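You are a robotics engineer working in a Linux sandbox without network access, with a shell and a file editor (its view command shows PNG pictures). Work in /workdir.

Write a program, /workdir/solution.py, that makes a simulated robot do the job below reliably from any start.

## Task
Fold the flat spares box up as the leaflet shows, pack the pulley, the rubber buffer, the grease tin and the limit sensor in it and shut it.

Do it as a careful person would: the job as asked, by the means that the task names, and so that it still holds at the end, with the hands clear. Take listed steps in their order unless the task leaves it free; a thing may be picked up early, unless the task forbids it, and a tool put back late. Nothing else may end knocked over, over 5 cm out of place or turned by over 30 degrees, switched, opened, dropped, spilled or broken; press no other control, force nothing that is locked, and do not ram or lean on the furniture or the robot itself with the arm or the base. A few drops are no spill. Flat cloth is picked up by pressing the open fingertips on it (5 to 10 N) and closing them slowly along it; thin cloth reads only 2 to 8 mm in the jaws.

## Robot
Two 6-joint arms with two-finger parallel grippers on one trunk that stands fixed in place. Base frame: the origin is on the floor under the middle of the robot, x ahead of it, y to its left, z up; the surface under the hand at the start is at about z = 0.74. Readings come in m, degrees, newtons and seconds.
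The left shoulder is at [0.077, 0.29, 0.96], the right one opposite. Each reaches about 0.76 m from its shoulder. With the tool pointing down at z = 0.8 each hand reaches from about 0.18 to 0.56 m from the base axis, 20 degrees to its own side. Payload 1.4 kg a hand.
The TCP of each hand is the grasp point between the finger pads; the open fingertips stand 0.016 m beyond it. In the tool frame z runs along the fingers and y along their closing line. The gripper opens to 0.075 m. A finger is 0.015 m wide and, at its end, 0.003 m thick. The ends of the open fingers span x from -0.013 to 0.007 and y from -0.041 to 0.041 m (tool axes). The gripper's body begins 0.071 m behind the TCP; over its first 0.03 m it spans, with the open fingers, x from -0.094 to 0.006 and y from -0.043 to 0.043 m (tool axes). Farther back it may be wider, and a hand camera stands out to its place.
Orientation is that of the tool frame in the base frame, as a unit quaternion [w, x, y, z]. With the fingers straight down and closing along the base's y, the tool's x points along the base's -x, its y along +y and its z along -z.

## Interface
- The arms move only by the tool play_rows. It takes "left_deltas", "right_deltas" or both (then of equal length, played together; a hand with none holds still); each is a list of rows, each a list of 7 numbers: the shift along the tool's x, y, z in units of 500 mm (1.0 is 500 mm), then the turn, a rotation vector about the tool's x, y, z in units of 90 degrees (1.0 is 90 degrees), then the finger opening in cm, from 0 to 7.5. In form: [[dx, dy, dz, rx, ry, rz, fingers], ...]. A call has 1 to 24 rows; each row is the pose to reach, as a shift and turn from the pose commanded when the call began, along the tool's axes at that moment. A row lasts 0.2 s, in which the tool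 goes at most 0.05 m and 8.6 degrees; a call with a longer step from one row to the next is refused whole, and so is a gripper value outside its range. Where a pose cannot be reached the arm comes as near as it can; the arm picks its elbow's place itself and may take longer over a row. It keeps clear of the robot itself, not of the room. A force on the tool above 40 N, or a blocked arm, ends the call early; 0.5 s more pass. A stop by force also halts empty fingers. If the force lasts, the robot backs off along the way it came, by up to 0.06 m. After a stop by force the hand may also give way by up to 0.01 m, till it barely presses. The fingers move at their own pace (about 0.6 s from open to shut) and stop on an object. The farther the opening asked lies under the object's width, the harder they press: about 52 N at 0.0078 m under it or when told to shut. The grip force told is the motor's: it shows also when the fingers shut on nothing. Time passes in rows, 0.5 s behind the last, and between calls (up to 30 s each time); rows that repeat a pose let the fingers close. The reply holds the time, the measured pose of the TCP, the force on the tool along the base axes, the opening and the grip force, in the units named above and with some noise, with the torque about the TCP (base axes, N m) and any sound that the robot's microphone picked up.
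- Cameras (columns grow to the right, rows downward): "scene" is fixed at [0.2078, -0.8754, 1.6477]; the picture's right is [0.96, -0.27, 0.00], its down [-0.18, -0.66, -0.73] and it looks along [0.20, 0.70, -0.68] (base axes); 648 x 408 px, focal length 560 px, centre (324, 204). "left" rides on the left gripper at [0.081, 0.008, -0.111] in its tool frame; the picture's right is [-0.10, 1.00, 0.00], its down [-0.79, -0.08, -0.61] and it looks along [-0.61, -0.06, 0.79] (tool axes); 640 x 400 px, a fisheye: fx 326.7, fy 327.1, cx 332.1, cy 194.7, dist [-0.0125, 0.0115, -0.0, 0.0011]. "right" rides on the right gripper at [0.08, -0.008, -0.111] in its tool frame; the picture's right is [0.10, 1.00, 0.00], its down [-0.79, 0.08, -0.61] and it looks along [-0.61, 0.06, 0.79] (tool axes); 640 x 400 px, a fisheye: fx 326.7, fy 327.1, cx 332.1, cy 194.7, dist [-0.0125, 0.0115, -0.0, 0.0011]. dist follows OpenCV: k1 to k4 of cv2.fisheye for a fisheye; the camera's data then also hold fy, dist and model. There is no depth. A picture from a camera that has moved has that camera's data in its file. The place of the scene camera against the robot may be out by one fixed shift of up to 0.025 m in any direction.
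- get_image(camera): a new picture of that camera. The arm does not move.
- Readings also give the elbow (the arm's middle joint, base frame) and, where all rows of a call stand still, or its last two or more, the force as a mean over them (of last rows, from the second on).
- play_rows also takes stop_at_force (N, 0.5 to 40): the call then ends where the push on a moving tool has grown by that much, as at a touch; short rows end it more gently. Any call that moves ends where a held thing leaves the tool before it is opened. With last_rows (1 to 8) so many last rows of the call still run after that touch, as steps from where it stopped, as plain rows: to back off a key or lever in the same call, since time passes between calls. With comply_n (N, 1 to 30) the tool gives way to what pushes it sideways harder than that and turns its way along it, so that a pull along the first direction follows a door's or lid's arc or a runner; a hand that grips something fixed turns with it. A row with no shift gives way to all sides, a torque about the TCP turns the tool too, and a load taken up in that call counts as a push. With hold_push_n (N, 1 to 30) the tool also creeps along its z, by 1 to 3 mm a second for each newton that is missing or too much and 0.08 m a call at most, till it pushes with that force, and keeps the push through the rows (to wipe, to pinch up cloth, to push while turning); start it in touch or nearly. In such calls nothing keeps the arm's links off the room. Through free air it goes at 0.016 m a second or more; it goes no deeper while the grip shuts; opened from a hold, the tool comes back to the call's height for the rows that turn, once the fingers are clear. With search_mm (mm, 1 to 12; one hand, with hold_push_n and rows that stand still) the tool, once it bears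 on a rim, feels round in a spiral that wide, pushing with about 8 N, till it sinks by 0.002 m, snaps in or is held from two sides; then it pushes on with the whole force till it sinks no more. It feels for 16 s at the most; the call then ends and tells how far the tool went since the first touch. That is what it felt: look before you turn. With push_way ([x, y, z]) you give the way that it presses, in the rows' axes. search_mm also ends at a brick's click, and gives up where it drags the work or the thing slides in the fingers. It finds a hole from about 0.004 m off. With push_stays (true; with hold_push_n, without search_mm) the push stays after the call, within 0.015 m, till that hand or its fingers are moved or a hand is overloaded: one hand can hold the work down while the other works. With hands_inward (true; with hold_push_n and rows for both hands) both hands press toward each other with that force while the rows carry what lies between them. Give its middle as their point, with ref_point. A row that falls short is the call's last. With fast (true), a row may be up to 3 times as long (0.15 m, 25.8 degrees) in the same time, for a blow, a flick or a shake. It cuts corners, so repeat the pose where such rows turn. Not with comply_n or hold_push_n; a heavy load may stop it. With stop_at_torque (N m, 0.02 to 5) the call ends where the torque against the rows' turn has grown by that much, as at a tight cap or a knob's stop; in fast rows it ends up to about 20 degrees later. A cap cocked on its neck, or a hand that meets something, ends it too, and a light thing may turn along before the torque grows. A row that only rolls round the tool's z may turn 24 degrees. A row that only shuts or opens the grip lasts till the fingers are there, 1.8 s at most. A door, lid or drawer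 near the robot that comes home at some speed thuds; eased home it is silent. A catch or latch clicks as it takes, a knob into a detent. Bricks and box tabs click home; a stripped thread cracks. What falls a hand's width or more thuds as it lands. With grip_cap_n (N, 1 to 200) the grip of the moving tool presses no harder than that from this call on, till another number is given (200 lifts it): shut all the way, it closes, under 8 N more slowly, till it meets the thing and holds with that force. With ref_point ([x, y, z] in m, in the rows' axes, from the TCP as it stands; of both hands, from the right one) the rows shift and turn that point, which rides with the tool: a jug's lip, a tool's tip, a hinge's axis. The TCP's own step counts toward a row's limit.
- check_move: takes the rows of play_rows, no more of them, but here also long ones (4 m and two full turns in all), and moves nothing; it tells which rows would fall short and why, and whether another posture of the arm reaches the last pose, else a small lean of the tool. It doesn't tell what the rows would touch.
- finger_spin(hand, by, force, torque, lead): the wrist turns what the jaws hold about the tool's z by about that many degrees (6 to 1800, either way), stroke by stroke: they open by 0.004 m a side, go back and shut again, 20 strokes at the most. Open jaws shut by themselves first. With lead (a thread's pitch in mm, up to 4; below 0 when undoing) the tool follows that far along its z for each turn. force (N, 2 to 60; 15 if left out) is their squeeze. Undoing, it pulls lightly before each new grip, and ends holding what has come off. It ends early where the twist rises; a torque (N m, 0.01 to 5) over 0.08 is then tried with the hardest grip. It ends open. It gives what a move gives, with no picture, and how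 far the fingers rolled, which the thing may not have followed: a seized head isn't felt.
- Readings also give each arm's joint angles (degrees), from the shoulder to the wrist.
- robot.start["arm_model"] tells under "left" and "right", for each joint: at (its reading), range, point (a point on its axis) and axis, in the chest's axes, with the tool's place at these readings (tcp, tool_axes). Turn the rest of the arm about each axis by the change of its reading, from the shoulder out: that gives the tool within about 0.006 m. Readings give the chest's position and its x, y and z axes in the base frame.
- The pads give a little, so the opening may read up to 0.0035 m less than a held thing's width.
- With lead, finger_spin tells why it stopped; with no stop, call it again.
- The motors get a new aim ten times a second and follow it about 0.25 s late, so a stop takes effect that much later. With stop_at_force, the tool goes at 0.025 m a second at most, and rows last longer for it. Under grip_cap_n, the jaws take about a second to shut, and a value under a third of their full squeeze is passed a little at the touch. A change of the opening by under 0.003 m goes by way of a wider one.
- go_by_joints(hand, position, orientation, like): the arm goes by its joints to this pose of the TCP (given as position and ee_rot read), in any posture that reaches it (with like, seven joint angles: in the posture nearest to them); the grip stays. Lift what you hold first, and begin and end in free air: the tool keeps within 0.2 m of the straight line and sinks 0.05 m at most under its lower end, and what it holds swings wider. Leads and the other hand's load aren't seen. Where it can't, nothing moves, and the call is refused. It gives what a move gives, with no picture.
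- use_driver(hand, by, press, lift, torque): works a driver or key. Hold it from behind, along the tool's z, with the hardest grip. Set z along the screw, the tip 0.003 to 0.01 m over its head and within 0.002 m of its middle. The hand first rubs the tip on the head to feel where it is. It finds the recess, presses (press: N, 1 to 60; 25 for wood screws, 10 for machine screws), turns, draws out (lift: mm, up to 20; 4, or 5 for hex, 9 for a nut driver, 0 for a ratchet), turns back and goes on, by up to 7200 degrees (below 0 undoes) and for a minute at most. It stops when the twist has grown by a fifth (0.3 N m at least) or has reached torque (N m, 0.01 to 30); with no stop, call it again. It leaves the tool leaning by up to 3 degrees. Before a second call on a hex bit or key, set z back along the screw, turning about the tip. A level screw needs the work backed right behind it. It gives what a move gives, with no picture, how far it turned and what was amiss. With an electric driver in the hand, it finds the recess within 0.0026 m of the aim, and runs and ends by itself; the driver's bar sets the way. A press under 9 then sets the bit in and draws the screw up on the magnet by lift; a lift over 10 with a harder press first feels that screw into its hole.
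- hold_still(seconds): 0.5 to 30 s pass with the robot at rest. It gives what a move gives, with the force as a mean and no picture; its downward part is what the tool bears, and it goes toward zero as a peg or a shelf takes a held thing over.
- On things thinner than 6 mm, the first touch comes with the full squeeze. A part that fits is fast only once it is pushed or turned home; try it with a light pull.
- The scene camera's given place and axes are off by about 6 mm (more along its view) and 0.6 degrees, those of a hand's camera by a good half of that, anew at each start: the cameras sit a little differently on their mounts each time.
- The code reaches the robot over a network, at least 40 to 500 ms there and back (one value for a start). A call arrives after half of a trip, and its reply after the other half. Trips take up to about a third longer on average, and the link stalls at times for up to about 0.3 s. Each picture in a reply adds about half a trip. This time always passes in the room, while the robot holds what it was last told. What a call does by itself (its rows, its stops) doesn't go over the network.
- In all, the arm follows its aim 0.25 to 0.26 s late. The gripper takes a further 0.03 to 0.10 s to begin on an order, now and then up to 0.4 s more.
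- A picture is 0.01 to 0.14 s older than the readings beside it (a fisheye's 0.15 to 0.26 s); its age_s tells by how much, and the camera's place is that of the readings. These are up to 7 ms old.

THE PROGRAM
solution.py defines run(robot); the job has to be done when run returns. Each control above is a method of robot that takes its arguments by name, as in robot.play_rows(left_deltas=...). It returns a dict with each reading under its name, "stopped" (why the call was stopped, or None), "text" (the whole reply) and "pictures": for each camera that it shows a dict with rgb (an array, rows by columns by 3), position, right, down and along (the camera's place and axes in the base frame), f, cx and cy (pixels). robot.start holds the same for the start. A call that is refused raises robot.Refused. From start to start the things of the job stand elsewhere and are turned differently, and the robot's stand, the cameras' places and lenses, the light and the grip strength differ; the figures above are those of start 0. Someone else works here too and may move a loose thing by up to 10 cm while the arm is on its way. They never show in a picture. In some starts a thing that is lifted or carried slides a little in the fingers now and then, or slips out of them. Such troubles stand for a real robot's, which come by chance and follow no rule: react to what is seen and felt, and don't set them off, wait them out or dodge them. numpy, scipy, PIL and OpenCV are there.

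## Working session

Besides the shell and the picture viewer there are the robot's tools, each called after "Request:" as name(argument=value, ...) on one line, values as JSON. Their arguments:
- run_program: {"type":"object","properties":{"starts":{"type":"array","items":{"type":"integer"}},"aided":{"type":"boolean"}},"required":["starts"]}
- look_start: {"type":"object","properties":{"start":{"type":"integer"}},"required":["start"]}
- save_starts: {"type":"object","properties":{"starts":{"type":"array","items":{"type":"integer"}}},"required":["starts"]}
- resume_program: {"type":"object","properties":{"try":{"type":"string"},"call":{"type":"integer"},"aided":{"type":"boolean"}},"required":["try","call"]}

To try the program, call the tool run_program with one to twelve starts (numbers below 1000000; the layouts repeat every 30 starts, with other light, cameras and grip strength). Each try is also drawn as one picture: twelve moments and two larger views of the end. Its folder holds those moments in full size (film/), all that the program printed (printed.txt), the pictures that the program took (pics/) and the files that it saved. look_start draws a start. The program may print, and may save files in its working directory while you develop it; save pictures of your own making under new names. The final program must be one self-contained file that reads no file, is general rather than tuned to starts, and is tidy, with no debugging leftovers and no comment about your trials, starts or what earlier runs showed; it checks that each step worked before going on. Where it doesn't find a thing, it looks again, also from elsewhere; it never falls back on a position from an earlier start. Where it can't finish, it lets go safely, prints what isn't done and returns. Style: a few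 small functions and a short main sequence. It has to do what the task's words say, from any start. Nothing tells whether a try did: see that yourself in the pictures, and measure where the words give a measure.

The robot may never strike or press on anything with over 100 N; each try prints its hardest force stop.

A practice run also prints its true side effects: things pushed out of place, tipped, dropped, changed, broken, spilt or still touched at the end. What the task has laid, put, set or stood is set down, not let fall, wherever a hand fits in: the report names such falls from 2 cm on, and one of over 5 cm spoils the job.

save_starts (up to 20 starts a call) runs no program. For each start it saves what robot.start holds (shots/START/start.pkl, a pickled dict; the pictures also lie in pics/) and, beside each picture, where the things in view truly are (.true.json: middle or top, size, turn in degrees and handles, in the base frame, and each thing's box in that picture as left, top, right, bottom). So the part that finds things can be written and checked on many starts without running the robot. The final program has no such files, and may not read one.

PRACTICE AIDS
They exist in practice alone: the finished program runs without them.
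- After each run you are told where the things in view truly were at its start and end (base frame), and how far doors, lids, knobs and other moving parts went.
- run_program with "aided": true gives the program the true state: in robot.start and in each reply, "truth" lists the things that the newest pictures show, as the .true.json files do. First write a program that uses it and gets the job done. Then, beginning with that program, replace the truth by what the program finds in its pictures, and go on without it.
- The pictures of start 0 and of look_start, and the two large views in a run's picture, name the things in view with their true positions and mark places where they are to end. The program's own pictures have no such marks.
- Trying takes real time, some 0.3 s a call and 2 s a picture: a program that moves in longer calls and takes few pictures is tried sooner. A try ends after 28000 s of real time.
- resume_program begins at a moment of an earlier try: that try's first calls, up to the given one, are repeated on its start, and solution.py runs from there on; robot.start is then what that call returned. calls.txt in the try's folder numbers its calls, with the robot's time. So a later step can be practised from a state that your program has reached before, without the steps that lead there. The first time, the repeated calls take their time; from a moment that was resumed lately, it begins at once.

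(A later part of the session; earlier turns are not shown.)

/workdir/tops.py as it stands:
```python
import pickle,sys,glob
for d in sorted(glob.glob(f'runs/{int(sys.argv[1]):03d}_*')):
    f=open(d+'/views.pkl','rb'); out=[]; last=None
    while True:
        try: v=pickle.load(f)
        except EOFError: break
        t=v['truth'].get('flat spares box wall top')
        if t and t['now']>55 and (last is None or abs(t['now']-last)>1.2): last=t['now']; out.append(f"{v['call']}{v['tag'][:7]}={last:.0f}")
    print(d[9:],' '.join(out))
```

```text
truly, at the end (base frame, m): flat spares box middle [0.341, 0.007, 0.741], turned -179.0 degrees; flat spares box inside top [0.341, 0.005, 0.743], turned -179.0 degrees; white guide roller middle [0.325, 0.29, 0.746], turned -90.0 degrees; white guide roller middle [0.4, 0.29, 0.746], turned -90.0 degrees; flat spares box wall top middle [0.34, 0.08, 0.789], turned to 83.0 degrees (shut 90.0, open 0.0); orange bridge bar middle [0.25, 0.33, 0.744], turned 0.0 degrees; brass spacer middle [0.325, 0.365, 0.746], turned -90.0 degrees; flat spares box front wall middle [0.34, 0.084, 0.765], turned to 89.4 degrees (shut 90.0, open 0.0); flat spares box inner wall middle [0.34, 0.077, 0.766], turned to 96.1 degrees (shut 90.0, open 0.0); flat spares box lid flap middle [0.34, 0.072, 0.767], turned to 86.1 degrees (shut 90.0, open 0.0); brass spacer middle [0.4, 0.365, 0.746], turned -90.0 degrees; flat spares box back wall middle [0.343, -0.071, 0.765], turned to 87.4 degrees (shut 90.0, open 0.0); flat spares box right back ear middle [0.297, -0.067, 0.765], turned to 90.1 degrees (shut 90.0, open 0.0); steel thumb nut middle [0.47, 0.3, 0.747], turned 90.0 degrees; steel thumb nut middle [0.47, 0.36, 0.747], turned 90.0 degrees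; flat spares box lid middle [0.342, 0.0, 0.787], turned to 93.6 degrees (shut 90.0, open 0.0)
truly, parts that move: flat spares box left front ear turns from 90 (shut) to 0 (open) degrees: -0 at the start, -16.8 to 146.5 on the way, 89.6 at the end; flat spares box wall top turns from 90 (shut) to 0 (open) degrees: -0 at the start, -1.3 to 88.4 on the way, 83 at the end; flat spares box inner wall turns from 90 (shut) to 0 (open) degrees: 0 at the start, -0.1 to 122.5 on the way, 96.1 at the end; flat spares box front wall turns from 90 (shut) to 0 (open) degrees: -0 at the start, -0.2 to 93.2 on the way, 89.4 at the end; flat spares box lid turns from 90 (shut) to 0 (open) degrees: 0 at the start, -0.5 to 93.6 on the way, 93.6 at the end; flat spares box left lid wing turns from 90 (shut) to 0 (open) degrees: 0 at the start, 0 to 172 on the way, 91.7 at the end; flat spares box back wall turns from 90 (shut) to 0 (open) degrees: -0 at the start, -2.1 to 90.6 on the way, 87.4 at the end; flat spares box left side turns from 90 (shut) to 0 (open) degrees: -0 at the start, -0 to 142.6 on the way, 89.2 at the end

start 30: the program ran to its end; ended at 552 s after 336 calls; force stops 0; side effects: none; picture: runs/100_start30/film.png
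truly, at the start (base frame, m): flat spares box middle [0.3, 0.023, 0.741], turned -171.0 degrees; pulley middle [0.557, 0.098, 0.749], turned -125.0 degrees; flat spares box inside top [0.3, 0.021, 0.743], turned -171.0 degrees; rubber buffer middle [0.478, -0.052, 0.749], turned 93.0 degrees; grease tin middle [0.465, 0.067, 0.749], turned 170.0 degrees; limit sensor middle [0.547, 0.019, 0.748], turned -104.0 degrees; flat spares box back wall middle [0.316, -0.076, 0.741], turned to -0.0 degrees (shut 90.0, open 0.0); white guide roller middle [0.325, 0.29, 0.746], turned -90.0 degrees; flat spares box inner wall middle [0.275, 0.175, 0.741], turned to 0.0 degrees (shut 90.0, open 0.0); flat spares box lid middle [0.331, -0.17, 0.741], turned to 0.0 degrees (shut 90.0, open 0.0); flat spares box left front ear middle [0.377, 0.139, 0.741], turned to -0.0 degrees (shut 90.0, open 0.0); flat spares box wall top middle [0.279, 0.148, 0.741], turned to -0.0 degrees (shut 90.0, open 0.0); white guide roller middle [0.4, 0.29, 0.746], turned -90.0 degrees; flat spares box right back ear middle [0.222, -0.091, 0.741], turned to 0.0 degrees (shut 90.0, open 0.0); flat spares box left back ear middle [0.41, -0.06, 0.741], turned to 0.0 degrees (shut 90.0, open 0.0); flat spares box front wall middle [0.283, 0.122, 0.741], turned to -0.0 degrees (shut 90.0, open 0.0)
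truly, at the end (base frame, m): flat spares box middle [0.341, 0.008, 0.741], turned -180.0 degrees; flat spares box inside top [0.341, 0.006, 0.743], turned -180.0 degrees; white guide roller middle [0.325, 0.29, 0.746], turned -90.0 degrees; white guide roller middle [0.4, 0.29, 0.746], turned -90.0 degrees; flat spares box wall top middle [0.341, 0.081, 0.789], turned to 82.7 degrees (shut 90.0, open 0.0); orange bridge bar middle [0.25, 0.33, 0.744], turned 0.0 degrees; brass spacer middle [0.325, 0.365, 0.746], turned -90.0 degrees; flat spares box front wall middle [0.341, 0.084, 0.765], turned to 89.4 degrees (shut 90.0, open 0.0); flat spares box inner wall middle [0.341, 0.077, 0.766], turned to 96.4 degrees (shut 90.0, open 0.0); brass spacer middle [0.4, 0.365, 0.746], turned -90.0 degrees; flat spares box back wall middle [0.341, -0.07, 0.765], turned to 87.8 degrees (shut 90.0, open 0.0); flat spares box right back ear middle [0.296, -0.066, 0.765], turned to 90.1 degrees (shut 90.0, open 0.0); steel thumb nut middle [0.47, 0.3, 0.747], turned 90.0 degrees; steel thumb nut middle [0.47, 0.36, 0.747], turned 90.0 degrees; flat spares box lid middle [0.341, 0.001, 0.787], turned to 93.3 degrees (shut 90.0, open 0.0); flat spares box right lid wing middle [0.274, 0.003, 0.769], turned to 90.9 degrees (shut 90.0, open 0.0)
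truly, parts that move: flat spares box back wall turns from 90 (shut) to 0 (open) degrees: -0 at the start, -2 to 90.6 on the way, 87.8 at the end; flat spares box inner wall turns from 90 (shut) to 0 (open) degrees: 0 at the start, 0 to 123.6 on the way, 96.4 at the end; flat spares box lid turns from 90 (shut) to 0 (open) degrees: 0 at the start, -0.6 to 93.3 on the way, 93.3 at the end; flat spares box left front ear turns from 90 (shut) to 0 (open) degrees: -0 at the start, -19.4 to 144.9 on the way, 89.6 at the end; flat spares box wall top turns from 90 (shut) to 0 (open) degrees: -0 at the start, -0.7 to 88.8 on the way, 82.7 at the end; flat spares box right back ear turns from 90 (shut) to 0 (open) degrees: 0 at the start, -20.5 to 172 on the way, 90.1 at the end; flat spares box left back ear turns from 90 (shut) to 0 (open) degrees: 0 at the start, -19.4 to 172 on the way, 90.2 at the end; flat spares box front wall turns from 90 (shut) to 0 (open) degrees: -0 at the start, -0.4 to 90.9 on the way, 89.4 at the end

start 39: the program ran to its end; ended at 577 s after 342 calls; force stops 0; side effects: none; picture: runs/100_start39/film.png
truly, at the start (base frame, m): flat spares box middle [0.259, 0.105, 0.741], turned -170.0 degrees; pulley middle [0.426, 0.335, 0.749], turned 165.0 degrees; flat spares box inside top [0.26, 0.104, 0.743], turned -170.0 degrees; rubber buffer middle [0.508, -0.16, 0.749], turned -43.0 degrees; grease tin middle [0.454, 0.018, 0.749], turned 119.0 degrees; limit sensor middle [0.504, 0.185, 0.748], turned 63.0 degrees; flat spares box left front ear middle [0.336, 0.222, 0.741], turned to -0.0 degrees (shut 90.0, open 0.0); flat spares box lid middle [0.292, -0.087, 0.741], turned to 0.0 degrees (shut 90.0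, open 0.0); flat spares box back wall middle [0.276, 0.007, 0.741], turned to -0.0 degrees (shut 90.0, open 0.0); flat spares box right lid wing middle [0.209, -0.104, 0.741], turned to 0.0 degrees (shut 90.0, open 0.0); flat spares box wall top middle [0.238, 0.231, 0.741], turned to -0.0 degrees (shut 90.0, open 0.0); flat spares box front wall middle [0.243, 0.204, 0.741], turned to -0.0 degrees (shut 90.0, open 0.0); flat spares box inner wall middle [0.234, 0.257, 0.741], turned to 0.0 degrees (shut 90.0, open 0.0); flat spares box right back ear middle [0.182, -0.009, 0.741], turned to 0.0 degrees (shut 90.0, open 0.0); flat spares box left lid wing middle [0.376, -0.076, 0.741], turned to 0.0 degrees (shut 90.0, open 0.0); flat spares box lid flap middle [0.307, -0.176, 0.741], turned to 0.0 degrees (shut 90.0, open 0.0)
truly, at the end (base frame, m): flat spares box middle [0.343, 0.014, 0.741], turned -180.0 degrees; flat spares box inside top [0.343, 0.013, 0.743], turned -180.0 degrees; flat spares box wall top middle [0.343, 0.088, 0.789], turned to 87.5 degrees (shut 90.0, open 0.0); flat spares box front wall middle [0.343, 0.091, 0.765], turned to 89.4 degrees (shut 90.0, open 0.0); flat spares box right front ear middle [0.301, 0.088, 0.765], turned to 89.6 degrees (shut 90.0, open 0.0); flat spares box inner wall middle [0.343, 0.084, 0.766], turned to 91.6 degrees (shut 90.0, open 0.0); white guide roller middle [0.325, 0.39, 0.746], turned -90.0 degrees; flat spares box back wall middle [0.343, -0.063, 0.765], turned to 87.6 degrees (shut 90.0, open 0.0); white guide roller middle [0.4, 0.39, 0.746], turned -90.0 degrees; orange bridge bar middle [0.25, 0.43, 0.744], turned 0.0 degrees; flat spares box lid middle [0.343, 0.007, 0.786], turned to 94.2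 degrees (shut 90.0, open 0.0); steel thumb nut middle [0.47, 0.4, 0.747], turned 90.0 degrees; brass spacer middle [0.325, 0.465, 0.746], turned -90.0 degrees; flat spares box right side middle [0.271, 0.014, 0.765], turned to 89.5 degrees (shut 90.0, open 0.0); flat spares box right lid wing middle [0.277, 0.01, 0.768], turned to 91.2 degrees (shut 90.0, open 0.0); flat spares box left side middle [0.415, 0.014, 0.765], turned to 89.5 degrees (shut 90.0, open 0.0)
truly, parts that move: flat spares box left front ear turns from 90 (shut) to 0 (open) degrees: -0 at the start, -21.4 to 147.6 on the way, 89.6 at the end; flat spares box lid turns from 90 (shut) to 0 (open) degrees: 0 at the start, -1 to 94.2 on the way, 94.2 at the end; flat spares box back wall turns from 90 (shut) to 0 (open) degrees: -0 at the start, -2.1 to 90.5 on the way, 87.6 at the end; flat spares box right lid wing turns from 90 (shut) to 0 (open) degrees: 0 at the start, 0 to 172 on the way, 91.2 at the end; flat spares box wall top turns from 90 (shut) to 0 (open) degrees: -0 at the start, -0.8 to 98.2 on the way, 87.5 at the end; flat spares box front wall turns from 90 (shut) to 0 (open) degrees: -0 at the start, -0.4 to 93.5 on the way, 89.4 at the end; flat spares box inner wall turns from 90 (shut) to 0 (open) degrees: 0 at the start, -0.1 to 102.8 on the way, 91.6 at the end; flat spares box right back ear turns from 90 (shut) to 0 (open) degrees: 0 at the start, -21.4 to 172 on the way, 89.7 at the end

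start 42: the program ran to its end; ended at 552 s after 322 calls; force stops 0; side effects: none; picture: runs/100_start42/film.png
truly, at the start (base frame, m): flat spares box middle [0.399, -0.098, 0.741], turned 169.0 degrees; pulley middle [0.556, 0.061, 0.749], turned -19.0 degrees; flat spares box inside top [0.399, -0.099, 0.743], turned 169.0 degrees; rubber buffer middle [0.586, -0.071, 0.749], turned 3.0 degrees; grease tin middle [0.558, -0.332, 0.749], turned -116.0 degrees; limit sensor middle [0.6, -0.149, 0.748], turned 170.0 degrees; flat spares box back wall middle [0.38, -0.196, 0.741], turned to -0.0 degrees (shut 90.0, open 0.0); flat spares box right front ear middle [0.326, 0.021, 0.741], turned to -0.0 degrees (shut 90.0, open 0.0); flat spares box lid middle [0.361, -0.289, 0.741], turned to 0.0 degrees (shut 90.0, open 0.0); flat spares box right back ear middle [0.287, -0.177, 0.741], turned to 0.0 degrees (shut 90.0, open 0.0); flat spares box right lid wing middle [0.278, -0.276, 0.741], turned to 0.0 degrees (shut 90.0, open 0.0); flat spares box left lid wing middle [0.444, -0.309, 0.741], turned to 0.0 degrees (shut 90.0, open 0.0); flat spares box left back ear middle [0.473, -0.214, 0.741], turned to 0.0 degrees (shut 90.0, open 0.0); flat spares box right side middle [0.306, -0.079, 0.741], turned to -0.0 degrees (shut 90.0, open 0.0); flat spares box lid flap middle [0.344, -0.378, 0.741], turned to 0.0 degrees (shut 90.0, open 0.0); flat spares box wall top middle [0.424, 0.027, 0.741], turned to -0.0 degrees (shut 90.0, open 0.0)
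truly, at the end (base frame, m): flat spares box middle [0.339, -0.009, 0.741], turned 177.0 degrees; flat spares box inside top [0.339, -0.011, 0.743], turned 177.0 degrees; orange bridge bar middle [0.35, 0.28, 0.744], turned 0.0 degrees; white guide roller middle [0.425, 0.24, 0.746], turned -90.0 degrees; flat spares box wall top middle [0.342, 0.065, 0.789], turned to 80.7 degrees (shut 90.0, open 0.0); brass spacer middle [0.425, 0.315, 0.746], turned -90.0 degrees; flat spares box front wall middle [0.342, 0.068, 0.765], turned to 89.5 degrees (shut 90.0, open 0.0); flat spares box right front ear middle [0.299, 0.066, 0.765], turned to 89.6 degrees (shut 90.0, open 0.0); flat spares box inner wall middle [0.342, 0.061, 0.766], turned to 98.3 degrees (shut 90.0, open 0.0); flat spares box back wall middle [0.335, -0.086, 0.765], turned to 88.1 degrees (shut 90.0, open 0.0); flat spares box right back ear middle [0.29, -0.079, 0.765], turned to 90.8 degrees (shut 90.0, open 0.0); white guide roller middle [0.5, 0.24, 0.746], turned -90.0 degrees; brass spacer middle [0.5, 0.315, 0.746], turned -90.0 degrees; flat spares box lid middle [0.338, -0.015, 0.787], turned to 93.1 degrees (shut 90.0, open 0.0); flat spares box right lid wing middle [0.272, -0.01, 0.769], turned to 91.2 degrees (shut 90.0, open 0.0); flat spares box right side middle [0.267, -0.006, 0.765], turned to 89.4 degrees (shut 90.0, open 0.0)
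truly, parts that move: flat spares box back wall turns from 90 (shut) to 0 (open) degrees: -0 at the start, -0.2 to 90.6 on the way, 88.1 at the end; flat spares box right front ear turns from 90 (shut) to 0 (open) degrees: -0 at the start, -17.8 to 135.9 on the way, 89.6 at the end; flat spares box lid turns from 90 (shut) to 0 (open) degrees: 0 at the start, -0.4 to 93.1 on the way, 93.1 at the end; flat spares box right back ear turns from 90 (shut) to 0 (open) degrees: 0 at the start, -17.7 to 172 on the way, 90.8 at the end; flat spares box right lid wing turns from 90 (shut) to 0 (open) degrees: 0 at the start, 0 to 172 on the way, 91.2 at the end; flat spares box left lid wing turns from 90 (shut) to 0 (open) degrees: 0 at the start, 0 to 172 on the way, 91.3 at the end; flat spares box left back ear turns from 90 (shut) to 0 (open) degrees: 0 at the start, -11.5 to 172 on the way, 90.6 at the end; flat spares box right side turns from 90 (shut) to 0 (open) degrees: -0 at the start, -0 to 143.1 on the way, 89.4 at the end

start 43: the program ran to its end; ended at 617 s after 370 calls; force stops 0; side effects: none; picture: runs/100_start43/film.png
truly, at the start (base frame, m): flat spares box middle [0.405, -0.009, 0.741], turned -148.0 degrees; pulley middle [0.627, -0.061, 0.749], turned -104.0 degrees; flat spares box inside top [0.406, -0.011, 0.743], turned -148.0 degrees; rubber buffer middle [0.576, 0.189, 0.749], turned 107.0 degrees; grease tin middle [0.548, 0.075, 0.749], turned 103.0 degrees; limit sensor middle [0.654, -0.269, 0.748], turned -115.0 degrees; flat spares box inner wall middle [0.323, 0.12, 0.741], turned to 0.0 degrees (shut 90.0, open 0.0); flat spares box wall top middle [0.337, 0.098, 0.741], turned to -0.0 degrees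 (shut 90.0, open 0.0); flat spares box front wall middle [0.352, 0.075, 0.741], turned to -0.0 degrees (shut 90.0, open 0.0); flat spares box right front ear middle [0.27, 0.026, 0.741], turned to -0.0 degrees (shut 90.0, open 0.0); flat spares box left front ear middle [0.431, 0.128, 0.741], turned to -0.0 degrees (shut 90.0, open 0.0); flat spares box right back ear middle [0.379, -0.144, 0.741], turned to 0.0 degrees (shut 90.0, open 0.0); flat spares box right side middle [0.325, -0.06, 0.741], turned to -0.0 degrees (shut 90.0, open 0.0); white guide roller middle [0.425, 0.29, 0.746], turned -90.0 degrees; flat spares box right lid wing middle [0.44, -0.222, 0.741], turned to 0.0 degrees (shut 90.0, open 0.0); orange bridge bar middle [0.35, 0.33, 0.744], turned 0.0 degrees
truly, at the end (base frame, m): flat spares box middle [0.332, 0.013, 0.741], turned -178.0 degrees; flat spares box inside top [0.332, 0.011, 0.743], turned -178.0 degrees; orange bridge bar middle [0.35, 0.33, 0.744], turned 0.0 degrees; flat spares box wall top middle [0.329, 0.086, 0.789], turned to 82.5 degrees (shut 90.0, open 0.0); white guide roller middle [0.425, 0.29, 0.746], turned -90.0 degrees; flat spares box front wall middle [0.329, 0.09, 0.765], turned to 89.4 degrees (shut 90.0, open 0.0); flat spares box inner wall middle [0.329, 0.082, 0.766], turned to 96.6 degrees (shut 90.0, open 0.0); flat spares box back wall middle [0.335, -0.065, 0.765], turned to 87.5 degrees (shut 90.0, open 0.0); flat spares box right back ear middle [0.289, -0.062, 0.765], turned to 89.6 degrees (shut 90.0, open 0.0); brass spacer middle [0.425, 0.365, 0.746], turned -90.0 degrees; white guide roller middle [0.5, 0.29, 0.746], turned -90.0 degrees; flat spares box lid middle [0.332, 0.006, 0.786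], turned to 94.5 degrees (shut 90.0, open 0.0); brass spacer middle [0.5, 0.365, 0.746], turned -90.0 degrees; flat spares box right side middle [0.26, 0.01, 0.765], turned to 89.5 degrees (shut 90.0, open 0.0); flat spares box right lid wing middle [0.265, 0.006, 0.768], turned to 90.8 degrees (shut 90.0, open 0.0); flat spares box left side middle [0.404, 0.015, 0.765], turned to 89.5 degrees (shut 90.0, open 0.0)
truly, parts that move: flat spares box inner wall turns from 90 (shut) to 0 (open) degrees: 0 at the start, 0 to 120.5 on the way, 96.6 at the end; flat spares box wall top turns from 90 (shut) to 0 (open) degrees: -0 at the start, -1 to 88.7 on the way, 82.5 at the end; flat spares box front wall turns from 90 (shut) to 0 (open) degrees: -0 at the start, -0.4 to 93.2 on the way, 89.4 at the end; flat spares box right front ear turns from 90 (shut) to 0 (open) degrees: -0 at the start, -13.6 to 133.8 on the way, 89.6 at the end; flat spares box left front ear turns from 90 (shut) to 0 (open) degrees: -0 at the start, -15.7 to 144.6 on the way, 89.6 at the end; flat spares box right back ear turns from 90 (shut) to 0 (open) degrees: 0 at the start, -13.6 to 172 on the way, 89.6 at the end; flat spares box right side turns from 90 (shut) to 0 (open) degrees: -0 at the start, -0 to 141.2 on the way, 89.5 at the end; flat spares box right lid wing turns from 90 (shut) to 0 (open) degrees: 0 at the start, 0 to 172 on the way, 90.8 at the end

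start 44: the program ran to its end; ended at 641 s after 352 calls; force stops 0; side effects: none; picture: runs/100_start44/film.png
truly, at the start (base frame, m): flat spares box middle [0.324, 0.012, 0.741], turned 142.0 degrees; pulley middle [0.484, -0.076, 0.749], turned -71.0 degrees; flat spares box inside top [0.323, 0.011, 0.743], turned 142.0 degrees; rubber buffer middle [0.389, -0.163, 0.749], turned -14.0 degrees; grease tin middle [0.532, 0.133, 0.749], turned -33.0 degrees; limit sensor middle [0.526, -0.015, 0.748], turned -56.0 degrees; flat spares box left back ear middle [0.336, -0.125, 0.741], turned to 0.0 degrees (shut 90.0, open 0.0); flat spares box right front ear middle [0.313, 0.152, 0.741], turned to -0.0 degrees (shut 90.0, open 0.0); flat spares box front wall middle [0.386, 0.091, 0.741], turned to -0.0 degrees (shut 90.0, open 0.0); flat spares box right side middle [0.249, 0.071, 0.741], turned to -0.0 degrees (shut 90.0, open 0.0); flat spares box back wall middle [0.261, -0.066, 0.741], turned to -0.0 degrees (shut 90.0, open 0.0); flat spares box wall top middle [0.402, 0.112, 0.741], turned to -0.0 degrees (shut 90.0, open 0.0); flat spares box left lid wing middle [0.267, -0.196, 0.741], turned to 0.0 degrees (shut 90.0, open 0.0); flat spares box inner wall middle [0.419, 0.133, 0.741], turned to 0.0 degrees (shut 90.0, open 0.0); flat spares box lid middle [0.203, -0.141, 0.741], turned to -0.0 degrees (shut 90.0, open 0.0); flat spares box left side middle [0.398, -0.047, 0.741], turned to -0.0 degrees (shut 90.0, open 0.0)
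truly, at the end (base frame, m): flat spares box middle [0.336, 0.008, 0.741], turned -180.0 degrees; flat spares box inside top [0.336, 0.006, 0.743], turned -180.0 degrees; white guide roller middle [0.325, 0.29, 0.746], turned -90.0 degrees; white guide roller middle [0.4, 0.29, 0.746], turned -90.0 degrees; flat spares box wall top middle [0.336, 0.081, 0.789], turned to 82.3 degrees (shut 90.0, open 0.0); orange bridge bar middle [0.25, 0.33, 0.744], turned 0.0 degrees; brass spacer middle [0.325, 0.365, 0.746], turned -90.0 degrees; flat spares box front wall middle [0.336, 0.085, 0.765], turned to 89.4 degrees (shut 90.0, open 0.0); flat spares box inner wall middle [0.336, 0.078, 0.766], turned to 96.8 degrees (shut 90.0, open 0.0); flat spares box back wall middle [0.336, -0.07, 0.765], turned to 87.7 degrees (shut 90.0, open 0.0); brass spacer middle [0.4, 0.365, 0.746], turned -90.0 degrees; flat spares box right back ear middle [0.291, -0.066, 0.765], turned to 90.0 degrees (shut 90.0, open 0.0); steel thumb nut middle [0.47, 0.3, 0.747], turned 90.0 degrees; steel thumb nut middle [0.47, 0.36, 0.747], turned 90.0 degrees; flat spares box lid middle [0.336, 0.001, 0.787], turned to 93.5 degrees (shut 90.0, open 0.0); flat spares box right side middle [0.264, 0.008, 0.765], turned to 89.4 degrees (shut 90.0, open 0.0)
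truly, parts that move: flat spares box left back ear turns from 90 (shut) to 0 (open) degrees: 0 at the start, -14.7 to 172 on the way, 89.4 at the end; flat spares box right front ear turns from 90 (shut) to 0 (open) degrees: -0 at the start, -19.1 to 137.5 on the way, 89.6 at the end; flat spares box front wall turns from 90 (shut) to 0 (open) degrees: -0 at the start, -0.3 to 93.1 on the way, 89.4 at the end; flat spares box right side turns from 90 (shut) to 0 (open) degrees: -0 at the start, -0 to 143.6 on the way, 89.4 at the end; flat spares box back wall turns from 90 (shut) to 0 (open) degrees: -0 at the start, -2 to 90.6 on the way, 87.7 at the end; flat spares box wall top turns from 90 (shut) to 0 (open) degrees: -0 at the start, -0.5 to 88.4 on the way, 82.3 at the end; flat spares box left lid wing turns from 90 (shut) to 0 (open) degrees: 0 at the start, -0.4 to 172 on the way, 91.3 at the end; flat spares box inner wall turns from 90 (shut) to 0 (open) degrees: 0 at the start, -0.1 to 117 on the way, 96.8 at the end

start 46: the program ran to its end; ended at 568 s after 332 calls; force stops 0; side effects: none; picture: runs/100_start46/film.png
truly, at the start (base frame, m): flat spares box middle [0.284, 0.043, 0.741], turned -178.0 degrees; pulley middle [0.522, 0.183, 0.749], turned 48.0 degrees; flat spares box inside top [0.284, 0.041, 0.743], turned -178.0 degrees; rubber buffer middle [0.505, 0.117, 0.749], turned -133.0 degrees; grease tin middle [0.495, 0.049, 0.749], turned 56.0 degrees; limit sensor middle [0.496, -0.026, 0.748], turned 2.0 degrees; flat spares box back wall middle [0.287, -0.057, 0.741], turned to -0.0 degrees (shut 90.0, open 0.0); flat spares box lid middle [0.29, -0.152, 0.741], turned to 0.0 degrees (shut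 90.0, open 0.0); flat spares box left back ear middle [0.382, -0.054, 0.741], turned to 0.0 degrees (shut 90.0, open 0.0); flat spares box left lid wing middle [0.375, -0.153, 0.741], turned to 0.0 degrees (shut 90.0, open 0.0); flat spares box right lid wing middle [0.205, -0.158, 0.741], turned to 0.0 degrees (shut 90.0, open 0.0); flat spares box right back ear middle [0.192, -0.059, 0.741], turned to 0.0 degrees (shut 90.0, open 0.0); flat spares box lid flap middle [0.292, -0.243, 0.741], turned to 0.0 degrees (shut 90.0, open 0.0); flat spares box left side middle [0.38, 0.045, 0.741], turned to -0.0 degrees (shut 90.0, open 0.0); flat spares box inner wall middle [0.28, 0.197, 0.741], turned to 0.0 degrees (shut 90.0, open 0.0); flat spares box wall top middle [0.281, 0.17, 0.741], turned to -0.0 degrees (shut 90.0, open 0.0)
truly, at the end (base frame, m): flat spares box middle [0.333, 0.015, 0.741], turned -178.0 degrees; flat spares box inside top [0.333, 0.013, 0.743], turned -178.0 degrees; flat spares box wall top middle [0.33, 0.089, 0.789], turned to 89.0 degrees (shut 90.0, open 0.0); white guide roller middle [0.325, 0.34, 0.746], turned -90.0 degrees; white guide roller middle [0.4, 0.34, 0.746], turned -90.0 degrees; flat spares box front wall middle [0.33, 0.092, 0.765], turned to 89.4 degrees (shut 90.0, open 0.0); flat spares box inner wall middle [0.33, 0.085, 0.765], turned to 90.1 degrees (shut 90.0, open 0.0); flat spares box right front ear middle [0.288, 0.087, 0.765], turned to 89.6 degrees (shut 90.0, open 0.0); flat spares box lid flap middle [0.331, 0.08, 0.765], turned to 85.3 degrees (shut 90.0, open 0.0); orange bridge bar middle [0.25, 0.38, 0.744], turned 0.0 degrees; flat spares box back wall middle [0.336, -0.063, 0.765], turned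 to 87.4 degrees (shut 90.0, open 0.0); brass spacer middle [0.325, 0.415, 0.746], turned -90.0 degrees; steel thumb nut middle [0.47, 0.35, 0.747], turned 90.0 degrees; brass spacer middle [0.4, 0.415, 0.746], turned -90.0 degrees; flat spares box lid middle [0.333, 0.008, 0.786], turned to 94.4 degrees (shut 90.0, open 0.0); flat spares box right side middle [0.261, 0.012, 0.765], turned to 89.4 degrees (shut 90.0, open 0.0)
truly, parts that move: flat spares box back wall turns from 90 (shut) to 0 (open) degrees: -0 at the start, -2.4 to 90.5 on the way, 87.4 at the end; flat spares box lid turns from 90 (shut) to 0 (open) degrees: 0 at the start, -0.4 to 94.4 on the way, 94.4 at the end; flat spares box left back ear turns from 90 (shut) to 0 (open) degrees: 0 at the start, -22.6 to 172 on the way, 89.6 at the end; flat spares box left lid wing turns from 90 (shut) to 0 (open) degrees: 0 at the start, 0 to 172 on the way, 90.3 at the end; flat spares box right lid wing turns from 90 (shut) to 0 (open) degrees: 0 at the start, 0 to 172 on the way, 90.5 at the end; flat spares box right back ear turns from 90 (shut) to 0 (open) degrees: 0 at the start, -17.8 to 172 on the way, 89.6 at the end; flat spares box lid flap turns from 90 (shut) to 0 (open) degrees: 0 at the start, 0 to 102.7 on the way, 85.3 at the end; flat spares box left side turns from 90 (shut) to 0 (open) degrees: -0 at the start, -0 to 144.9 on the way, 89.5 at the end
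```

```bash
cd /workdir; grep -E "MISHAP|CRASH|UNFINISHED|DONE|LOST|passed its limit|refused|click" runs/099_*/out.txt | cut -c10-150; python3 tops.py 99
```

```text
grep: runs/099_*/out.txt: No such file or directory
```

```bash
cd /workdir; ls; grep -E "MISHAP|CRASH|UNFINISHED|DONE|LOST|passed its limit|refused|click" runs/100_*/out.txt | cut -c6-150 | head -80; python3 tops.py 100 | head -60
```

```text
__pycache__
cal.pkl
cal0.npy
coll.py
core.py
cpl.py
dev.py
ed.py
exp.py
fake.py
fit0.py
fit1.py
fit2.py
fit3.py
fit4.py
fit5.py
fit6.py
geo.py
grid.py
items.py
lay.py
lib.py
mk.sh
mont.py
mounts.pkl
off.py
old
pics
runs
seq.py
sh2.sh
shots
show.sh
solution.py
src
start0
stiff.py
t1.py
t10.py
t11.py
t12.py
t13.py
t14.py
t15.py
t16.py
t17.py
t18.py
t19.py
t2.py
t20.py
t3.py
t4.py
t5.py
t6.py
t7.py
t8.py
t9.py
tips0.py
tips1.py
tops.py
util.py
v
views.pkl
views2.pkl
100_start21/out.txt:172   ! pinch heard: click, click
100_start21/out.txt:352 DONE
100_start30/out.txt:171   ! pinch heard: click, click
100_start30/out.txt:332 DONE
100_start32/out.txt:179   ! pinch heard: click, click
100_start32/out.txt:344 DONE
100_start36/out.txt:164   ! pinch heard: click, click
100_start36/out.txt:328 DONE
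100_start37/out.txt:144   ! pinch heard: click, click
100_start37/out.txt:256 MISHAP the pulley is out of reach
100_start37/out.txt:339 DONE
100_start39/out.txt:175   ! pinch heard: click, click
100_start39/out.txt:338 DONE
100_start42/out.txt:147   ! pinch heard: click, click
100_start42/out.txt:318 DONE
100_start43/out.txt:174   ! pinch heard: click, click
100_start43/out.txt:366 DONE
100_start44/out.txt:35 MISHAP the box is not where it should be
100_start44/out.txt:186   ! pinch heard: click, click
100_start44/out.txt:348 DONE
100_start46/out.txt:164   ! bear heard: click, click
100_start46/out.txt:328 DONE
100_start49/out.txt:166   ! pinch heard: click, click
100_start49/out.txt:349 DONE
100_start8/out.txt:172   ! pinch heard: click, click
100_start8/out.txt:358 DONE
start21 167press_r=98 179inspect=92 288release=90
start30 179inspect=87 190release=85 268release=83
start32 187inspect=86 280release=83
start36 156press_r=55 172inspect=84 178slide_b=87 183release=85 264release=83
start37 136press_r=70 152inspect=89 163release=87 247release=86
start39 169press_r=98 181inspect=81 187slide_b=89 274release=87
start42 139press_r=64 155inspect=82 161slide_b=85 166release=83 245release=81
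start43 166press_r=55 182inspect=85 188slide_b=87 193release=85 302release=83
start44 178press_r=65 193inspect=86 204release=85 284release=82
start46 160press_r=95 172inspect=90 264release=89
start49 160press_r=97 172inspect=82 178slide_b=90 285release=89
start8 179inspect=79 185slide_b=84 190release=82 294release=80
```

```bash
cd /workdir; cat mk.sh; ./mk.sh; wc solution.py; sed -n 1,420p solution.py
```

```text
#!/bin/bash
# mk.sh 'python lines for run'  (no argument: the final program)
cd /workdir
if [ -z "$1" ]; then cat src/[a-g]_*.py > solution.py; else cat src/[a-g]_*.py src/zcoll.py src/zdev.py > solution.py; echo "$1" >> solution.py; fi
python3 -m py_compile solution.py
 1568  9242 73652 solution.py
"""Folds the flat spares box as its leaflet shows, packs the four parts in it and shuts it.

The hand cameras follow the outline of a hinged model of the box. The same fit calibrates the arms, whose
readings are some degrees off. Lengths are in metres, forces in newtons and the card's angles in degrees.
"""
import re
from collections import namedtuple

import cv2
import numpy as np
from numpy.linalg import inv, norm
from scipy.spatial.transform import Rotation


class Mishap(Exception):
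    """Something went otherwise than planned."""


# ---------------------------------------------------------------- geometry

def pose(place=(0, 0, 0), axes=np.eye(3)):
    T = np.eye(4)
    T[:3, :3], T[:3, 3] = axes, place
    return T


def shift(x=0., y=0., z=0.):
    return pose((x, y, z))


def rotation(vector):
    return cv2.Rodrigues(np.array(vector, float))[0]


def rotvec(axes):
    return Rotation.from_matrix(axes).as_rotvec()


def rx(degrees):
    return pose(axes=rotation([np.radians(degrees), 0, 0]))


def ry(degrees):
    return pose(axes=rotation([0, np.radians(degrees), 0]))


def rz(degrees):
    return pose(axes=rotation([0, 0, np.radians(degrees)]))


def cos(degrees):
    return np.cos(np.radians(degrees))


def sin(degrees):
    return np.sin(np.radians(degrees))


def bearing(vector):
    return np.degrees(np.arctan2(vector[1], vector[0]))


def twist(six):
    return pose(six[:3], rotation(six[3:]))


def apply(T, points):
    return np.asarray(points, float) @ T[:3, :3].T + T[:3, 3]


def between(A, B, share):
    turn = rotvec(A[:3, :3].T @ B[:3, :3])
    return pose(A[:3, 3] + share * (B[:3, 3] - A[:3, 3]), A[:3, :3] @ rotation(share * turn))


def steps(A, B, length, degrees):
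    """How many steps of at most this length and turn lead from one pose to another."""
    turn = np.degrees(norm(rotvec(A[:3, :3].T @ B[:3, :3])))
    return max(1, int(np.ceil(max(norm(A[:3, 3] - B[:3, 3]) / length, turn / degrees))))


TABLE = .74
UP = np.array([0, 0, 1.])
DOWN = np.diag([-1., 1, -1, 1])     # fingers down, closing along y, camera toward the robot
TIP = shift(z=.016)


# ---------------------------------------------------------------- the arms

JOINTS = [0, 1, 3, 4, 5, 6]                             # those of the seven readings that move
STIFFNESS = np.array([250, 300, 300, 40, 12, 10.])      # of the joints' control, N m / rad
FLEX = np.array([0, .0006, .0005, .011, .014, 0])       # that the motors don't read, rad / N m
FRICTION = np.radians([.06, .2, .1, .38, .6, .65])      # by how much each joint trails its command
CAMERAS = {'left': twist([.0805, .0079, -.1119, -.4966, -.5482, 1.6015]),
           'right': twist([.0804, -.0079, -.1114, -.5338, -.4839, 1.4151])}

# An arm's errors: joint offsets, place of its foot, seat of its camera, flex, and what is left near the last posture.
OFFSET, FOOT, SEAT, SAG, LOCAL = (slice(i, i + 6) for i in range(0, 30, 6))
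ARM_DOUBT = np.r_[[.04] * 6, [.006] * 3, [.01] * 3, .002, .002, .004, [.003] * 3,
                  1e-4, .001, .001, .008, .012, .012, [.003] * 6]

# Where the fingertips are to be, their opening, the force they are to exert, and the least number of rows to take.
Way = namedtuple('Way', 'tip grip force rows', defaults=(0., np.zeros(3), 1))


class Arm:
    """The kinematics of one arm, and what it was last told."""

    def __init__(self, name, start, errors):
        model, chest = start['arm_model'][name], np.array([0, 0, start['chest position'][2]])
        self.name, self.side, self.errors = name, 1 if name == 'left' else -1, errors
        self.zero, self.limits = np.radians(model['at'])[JOINTS], np.radians(model['range'])[JOINTS]
        self.points, self.axes = np.array(model['point'])[JOINTS] + chest, np.array(model['axis'])[JOINTS]
        self.axes /= norm(self.axes, axis=1)[:, None]
        self.tool = pose(model['tcp'] + chest, Rotation.from_matrix(np.transpose(model['tool_axes'])).as_matrix())
        self.limits[2, 0] = np.radians(16)      # the elbow stays short of straight
        self.errors[SAG] = FLEX
        self.read(start)
        self.commanded, self.in_step, self.slack = self.reading, True, np.zeros(6)
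        self.way = Way(self.tip(), self.width)

    def read(self, reply):
        w, x, y, z = reply[self.name + '_ee_rot']
        self.reading = pose(reply[self.name + '_position'], Rotation.from_quat([x, y, z, w]).as_matrix())
        self.q = self.solve(self.reading, np.radians(reply[self.name + '_joint angles'])[JOINTS])[0]
        self.width = reply[self.name + '_grip_width']

    def chain(self, q):
        """The tool's pose, and each joint's axis with a point on it."""
        T, points, axes = np.eye(4), np.zeros((6, 3)), np.zeros((6, 3))
        for i, (point, axis) in enumerate(zip(self.points, self.axes)):
            points[i], axes[i] = apply(T, point), T[:3, :3] @ axis
            turn = rotation(axis * (q[i] - self.zero[i]))
            T = T @ pose(point - turn @ point, turn)
        return T @ self.tool, axes, points

    def solve(self, goal, q):
        """The joint angles for a pose of the tool, and by how much they miss it."""
        for _ in range(60):
            T, axes, points = self.chain(q)
            miss = np.r_[goal[:3, 3] - T[:3, 3], .2 * rotvec(goal[:3, :3] @ T[:3, :3].T)]
            if norm(miss) < 2e-5:
                break
            J = np.c_[np.cross(axes, T[:3, 3] - points), .2 * axes]
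            step = np.linalg.solve(J @ J.T + (2e-5 + .1 * norm(miss)) * np.eye(6), J @ miss)
            q, before = np.clip(q + step * min(1, .4 / abs(step).max()), *self.limits.T), q
            if norm(q - before) < 1e-4:
                break
        return q, norm(miss)

    def posture(self, tip, q):
        return self.solve(inv(self.foot()) @ tip @ inv(TIP), q)

    def reaches(self, tip):
        return self.posture(tip, self.zero)[1] < .001

    def bearing(self, place):
        return bearing(place - self.points[0])

    def weight(self, q):
        """The torques of gravity at the joints."""
        T, axes, p = self.chain(q)
        centres = np.array([p[0], (p[1] + p[2]) / 2, (p[2] + p[3]) / 2, (p[3] + p[4]) / 2, p[5], apply(T, [-.04, 0, -.09])])
        masses = np.array([0, 1.47, .98, .47, .4, .7])
        levers = np.cumsum((masses[:, None] * centres)[::-1], 0)[::-1] - np.cumsum(masses[::-1])[::-1, None] * p
        return (axes * np.cross(levers, -9.81 * UP)).sum(1)

    def foot(self):
        return pose(self.points[0]) @ twist(self.errors[FOOT]) @ pose(-self.points[0])

    def unread(self, weight):
        return self.errors[OFFSET] + self.errors[LOCAL] + self.errors[SAG] * weight

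    def hand(self, q, weight):
        """Where the unloaded tool truly is at these readings."""
        return self.foot() @ self.chain(q + self.unread(weight))[0]

    def tip(self):
        return self.hand(self.q, self.weight(self.q)) @ TIP

    def lag(self):
        """How far the fingertips trail their way point, with the flex under the force that they exert."""
        T, axes, points = self.chain(self.q)
        levers = np.cross(axes, (T @ TIP)[:3, 3] - points)
        return (self.way.tip - self.tip())[:3, 3] + (FLEX * (levers @ self.way.force)) @ levers

    def command(self, tip, force, before):
        """The pose to command so that the fingertips get to their place and push with this force."""
        q = self.posture(tip, before)[0]
        self.slack = np.clip(self.slack + 4 * (q - before), -FRICTION, FRICTION)
        T, axes, points = self.chain(q)
        torque = np.cross(axes, (T @ TIP)[:3, 3] - points) @ force
        aim = q + self.slack + torque * (1 / STIFFNESS + FLEX) - self.unread(self.weight(q))
        return self.chain(np.clip(aim, *(self.limits + [.02, -.02]).T))[0], q

    def rows(self, ways, speed):
        """The way points as one pose to command and one finger opening for each row."""
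        rows, before = [], self.commanded
        q = self.posture(self.way.tip, self.q)[0]
        for way in ways:
            last, self.way = self.way, way
            count = max(way.rows, steps(last.tip, way.tip, speed * .2, 8))
            for s in np.arange(1, count + 1) / count:
                T, q = self.command(between(last.tip, way.tip, s), (1 - s) * last.force + s * way.force, q)
                parts = steps(before, T, .048, 8.4)
                rows += [(between(before, T, (k + 1) / parts), (1 - s) * last.grip + s * way.grip) for k in range(parts)]
                before = T
        return rows

    def delta(self, T, grip):
        step = inv(self.commanded) @ T
        return np.r_[step[:3, 3] / .5, rotvec(step[:3, :3]) / (np.pi / 2), np.clip(grip * 100, 0, 7.5)].tolist()


# ---------------------------------------------------------------- the box

CARD = .0026

# In the blank's frame: y points to the front wall, x to the side far from the robot. Heading is the way from the
# crease to the free edge. The outline is that of the far half, or of the far one of a pair.
Panel = namedtuple('Panel', 'parent crease heading length outline')
PANELS = {
    'base': Panel(None, (0, 0), 0, 0, [(.0715, .0765), (.0715, -.0765)]),
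    'front wall': Panel('base', (0, .0765), 90, .0471, [(.0728, .1236), (.0728, .0765)]),
    'wall top': Panel('front wall', (0, .1236), 90, .0527, [(.068, .1305), (.068, .1236)]),
    'inner wall': Panel('wall top', (0, .1305), 90, .0458, [(.021, .1763), (.022, .1792), (.055, .1792), (.056, .1763),
                                                           (.067, .1763), (.067, .1305)]),
    'back wall': Panel('base', (0, -.0765), -90, .0471, [(.0728, -.0765), (.0728, -.1236)]),
    'lid': Panel('back wall', (0, -.1236), -90, .143, [(.0675, -.1236), (.0675, -.2666)]),
    'flap': Panel('lid', (0, -.2666), -90, .0385, [(.0624, -.2666), (.0514, -.3051)]),
    'far side': Panel('base', (.0715, 0), 0, .0472, [(.0715, .0732), (.1187, .0732), (.1187, -.0732), (.0715, -.0732)]),
    'far front ear': Panel('far side', (.0955, .0732), 90, .0606, [(.0745, .0732), (.0745, .1338), (.1063, .1338),
                                                                  (.1169, .115), (.1169, .0732)]),
    'far back ear': Panel('far side', (.0955, -.0732), -90, .0545, [(.074, -.0732), (.074, -.1277), (.1065, -.1277),
                                                                   (.1168, -.108), (.1168, -.0732)]),
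    'far wing': Panel('lid', (.067, -.1953), 0, .0392, [(.067, -.128), (.0753, -.1302), (.0875, -.1416), (.099, -.1574),
                                                       (.1062, -.1735), (.1062, -.245), (.067, -.26)]),
}


def complete(panels):
    """Adds the near halves and the near ones of each pair."""
    for name, panel in list(panels.items()):
        mirror = [(-x, y) for x, y in panel.outline]
        if name.startswith('far'):
            panels[name.replace('far', 'near')] = Panel(panel.parent.replace('far', 'near'), (-panel.crease[0], panel.crease[1]),
                                                        180 - panel.heading, panel.length, mirror)
        else:
            panels[name] = panel._replace(outline=panel.outline + mirror[::-1])


def sample_outlines():
    """Points some 4 mm apart round each panel: the panel's number, the point and the direction of its edge."""
    samples = []
    for number, panel in enumerate(PANELS.values()):
        corners = np.c_[panel.outline, np.zeros(len(panel.outline))]
        for a, b in zip(corners, np.roll(corners, -1, 0)):
            count = round(norm(b - a) / .004)
            samples += [(number, a + (b - a) * (k + .5) / count, (b - a) / norm(b - a)) for k in range(count) if count > 1]
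    return map(np.array, zip(*samples))


complete(PANELS)
OWNERS, POINTS, TANGENTS = sample_outlines()
FACES = np.stack([POINTS, POINTS + CARD * UP])
# For each crease, a frame with x along it, y along the unfolded panel and z the way that it folds.
CREASES = {name: shift(*panel.crease, CARD / 2) @ rz(panel.heading - 90) for name, panel in PANELS.items()}
# The state of the box. The inner wall's angle is the roll over both creases of the wall top.
STATE = ['x', 'y', 'heading'] + [name for name in PANELS if name not in ('base', 'wall top')]


def split_roll(roll):
    """Shares the inner wall's roll between its two creases: the first gives more readily, till the top lies on the ears."""
    top = min(.75 * roll, 92)
    return top, roll - top


class Box:
    """Where the box lies and how far each crease is folded."""

    def __init__(self, state):
        self.state = state

    def __getitem__(self, name):
        return self.state[STATE.index(name)]

    def __setitem__(self, name, value):
        self.state[STATE.index(name)] = value

    def update(self, angles):
        for name, angle in dict(angles).items():
            self[name] = angle

    @property
    def pose(self):
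        return shift(self['x'], self['y'], TABLE) @ rz(self['heading'])

    def lies_at(self, place, within):
        off = inv(place) @ self.pose
        return norm(off[:2, 3]) < within and abs(bearing(off[:, 0])) < 400 * within

    def motions(self, changed=()):
        """For each panel, the motion from the blank's frame to where it is, or would be with some angles changed."""
        motions, angles = {'base': self.pose}, {**dict(zip(STATE, self.state)), **dict(changed)}
        angles['wall top'], angles['inner wall'] = split_roll(angles['inner wall'])
        for name, panel in list(PANELS.items())[1:]:
            motions[name] = motions[panel.parent] @ CREASES[name] @ rx(angles[name]) @ inv(CREASES[name])
        return motions

    def crease(self, name, changed=()):
        return self.motions(changed)[PANELS[name].parent] @ CREASES[name]

    def place(self, points, owners=OWNERS):
        """Where these points of the blank are now."""
        motions = np.array(list(self.motions().values()))[owners]
        return np.einsum('nij,...nj->...ni', motions[:, :3, :3], points) + motions[:, :3, 3]


# ---------------------------------------------------------------- seeing

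TABLE_COLOUR, GRIPPER_COLOUR = np.array([.82, 1, .905]), np.array([1, 1, 1.025])
GRIPPER = np.s_[345:395, 230:430]       # where the gripper's grey body shows in its camera's picture
# The outline of an open finger in the tool's frame: (y, z) along its outer edge and (x, z) along its inner one.
FINGER_OUTER = np.array([(3.4, 14), (4.1, 10), (4.9, 4), (6.5, -2), (7, -8), (9.1, -14), (12.5, -22), (15.8, -30),
                         (19.1, -38)]) / 1000
FINGER_INNER = np.array([(-4.1, 14), (-5.5, 10), (-10.6, 4), (-17.9, -2), (-25.1, -10), (-29.4, -18), (-33.1, -26),
                         (-38, -34)]) / 1000


def pixels(image, uv):
    """The image's values at these places; zero outside it."""
    places = np.float32(uv).reshape(len(uv), -1, 2)
    return cv2.remap(image, places, None, cv2.INTER_LINEAR).reshape(uv.shape[:-1] + image.shape[2:])


def across(tangents):
    return tangents[:, ::-1] * [1, -1] / (norm(tangents, axis=1)[:, None] + 1e-9)


def balanced(rgb):
    """The picture without its colour cast: roughly by the grey gripper, then finely by the green table."""
    grey = rgb[GRIPPER].mean((0, 1)) + .5
    rgb *= GRIPPER_COLOUR * grey[1] / grey
    table = rgb[rgb[..., 0] < .93 * rgb[..., 1] - 3]
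    if len(table) > 3000:
        rgb *= TABLE_COLOUR / np.median(table / table[:, 1:2], 0)
    return rgb


class View:
    """A hand camera's picture, with the posture that it was taken in."""

    def __init__(self, arm, picture):
        self.arm, self.lens, self.q, self.width, self.weight = arm, picture, arm.q, arm.width, arm.weight(arm.q)
        self.rgb = balanced(cv2.GaussianBlur(np.float32(picture['rgb']), (0, 0), .8))
        red, green, blue = cv2.split(self.rgb)
        self.hue = (red - green) / (red + green + 20)
        is_card = (self.hue > .04) & (self.hue < .2) & (blue > .5 * green)
        self.card = np.float32(is_card) - (self.hue < -.045)        # 1 on card, -1 on the table, else 0

    def camera(self):
        return self.arm.hand(self.q, self.weight) @ CAMERAS[self.arm.name] @ twist(self.arm.errors[SEAT])

    def project(self, points, camera=None):
        x, y, z = np.moveaxis(apply(inv(self.camera() if camera is None else camera), points), -1, 0)
        radius = np.hypot(x, y) + 1e-9
        angle = np.minimum(np.arctan2(radius, z), 1.8)
        scale = angle * np.polyval([*self.lens['dist'][::-1], 1], angle ** 2) / radius
        return np.stack([self.lens['cx'] + self.lens['f'] * scale * x, self.lens['cy'] + self.lens['fy'] * scale * y], -1)

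    def silhouette(self, outlines):
        mask = np.zeros(self.card.shape, np.uint8)
        for face in np.int32(outlines * 8):
            for polygon in np.split(face, np.flatnonzero(np.diff(OWNERS)) + 1):
                cv2.fillPoly(mask, [polygon], 1, shift=3)
        return mask

    def overlap(self, points):
        """The pixels of card, less those of table, that a box with these outline points would cover."""
        return self.card[self.silhouette(self.project(points)) > 0].sum()

    def contour(self, box):
        """The model's outer contour: points of the blank, their panels, their pixels and the normals there."""
        outlines = self.project(box.place(FACES))
        mask = self.silhouette(outlines)
        tangents = self.project(box.place(POINTS + .004 * TANGENTS)) - outlines[0]
        index = np.tile(np.flatnonzero(norm(tangents, axis=1) > 1.5), 2)
        normals = across(tangents[index]) * np.repeat([1, -1], len(index) // 2)[:, None]
        face = (outlines[:, index] * normals).sum(2).argmax(0)
        uv = outlines[face, index]
        if not len(uv):
            return uv, uv, uv, uv
        outer = ~pixels(mask, uv[:, None] + normals[:, None] * np.c_[[2.5, 5, 9]]).any(1)
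        outer &= (uv > 4).all(1) & (uv < np.array(mask.shape[::-1]) - 5).all(1)
        return FACES[face, index][outer], OWNERS[index][outer], uv[outer], normals[outer]


def find_edges(image, sides, uv, normals, reach):
    """How far along each normal the image falls off, with `sides` positive before and negative after; NaN if nowhere."""
    offsets = np.arange(-reach - 3, reach + 3.1, .5)
    lines = uv[:, None] + normals[:, None] * offsets[:, None]
    values, signs = pixels(image, lines), pixels(sides, lines)
    fall = values[:, 4:-8] - values[:, 8:-4]
    score = fall * (signs[:, :-12] > .5) * (signs[:, 12:] < -.5) * np.exp(-.5 * (offsets[6:-6] / reach) ** 2)
    best = score.argmax(1)
    near = np.take_along_axis(fall, np.clip(best[:, None] + np.arange(-3, 4), 0, fall.shape[1] - 1), 1)
    near = np.maximum(near - .5 * near.max(1, keepdims=True), 1e-9)
    return np.where(score.max(1) > .03, offsets[6:-6][best] + near @ np.arange(-1.5, 2, .5) / near.sum(1), np.nan)


class Tracker:
    """A Kalman filter over the errors of both arms and the state of the box."""
    ARMS = {'left': slice(0, 30), 'right': slice(30, 60)}
    BOX = slice(60, None)

    def __init__(self):
        self.state = np.zeros(60 + len(STATE))
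        self.spread = np.diag(np.r_[ARM_DOUBT, ARM_DOUBT, np.ones(len(STATE))] ** 2)
        self.box, self.postures = Box(self.state[self.BOX]), dict.fromkeys(self.ARMS, 0)
        self.fast = set()       # the panels that can no longer move
```

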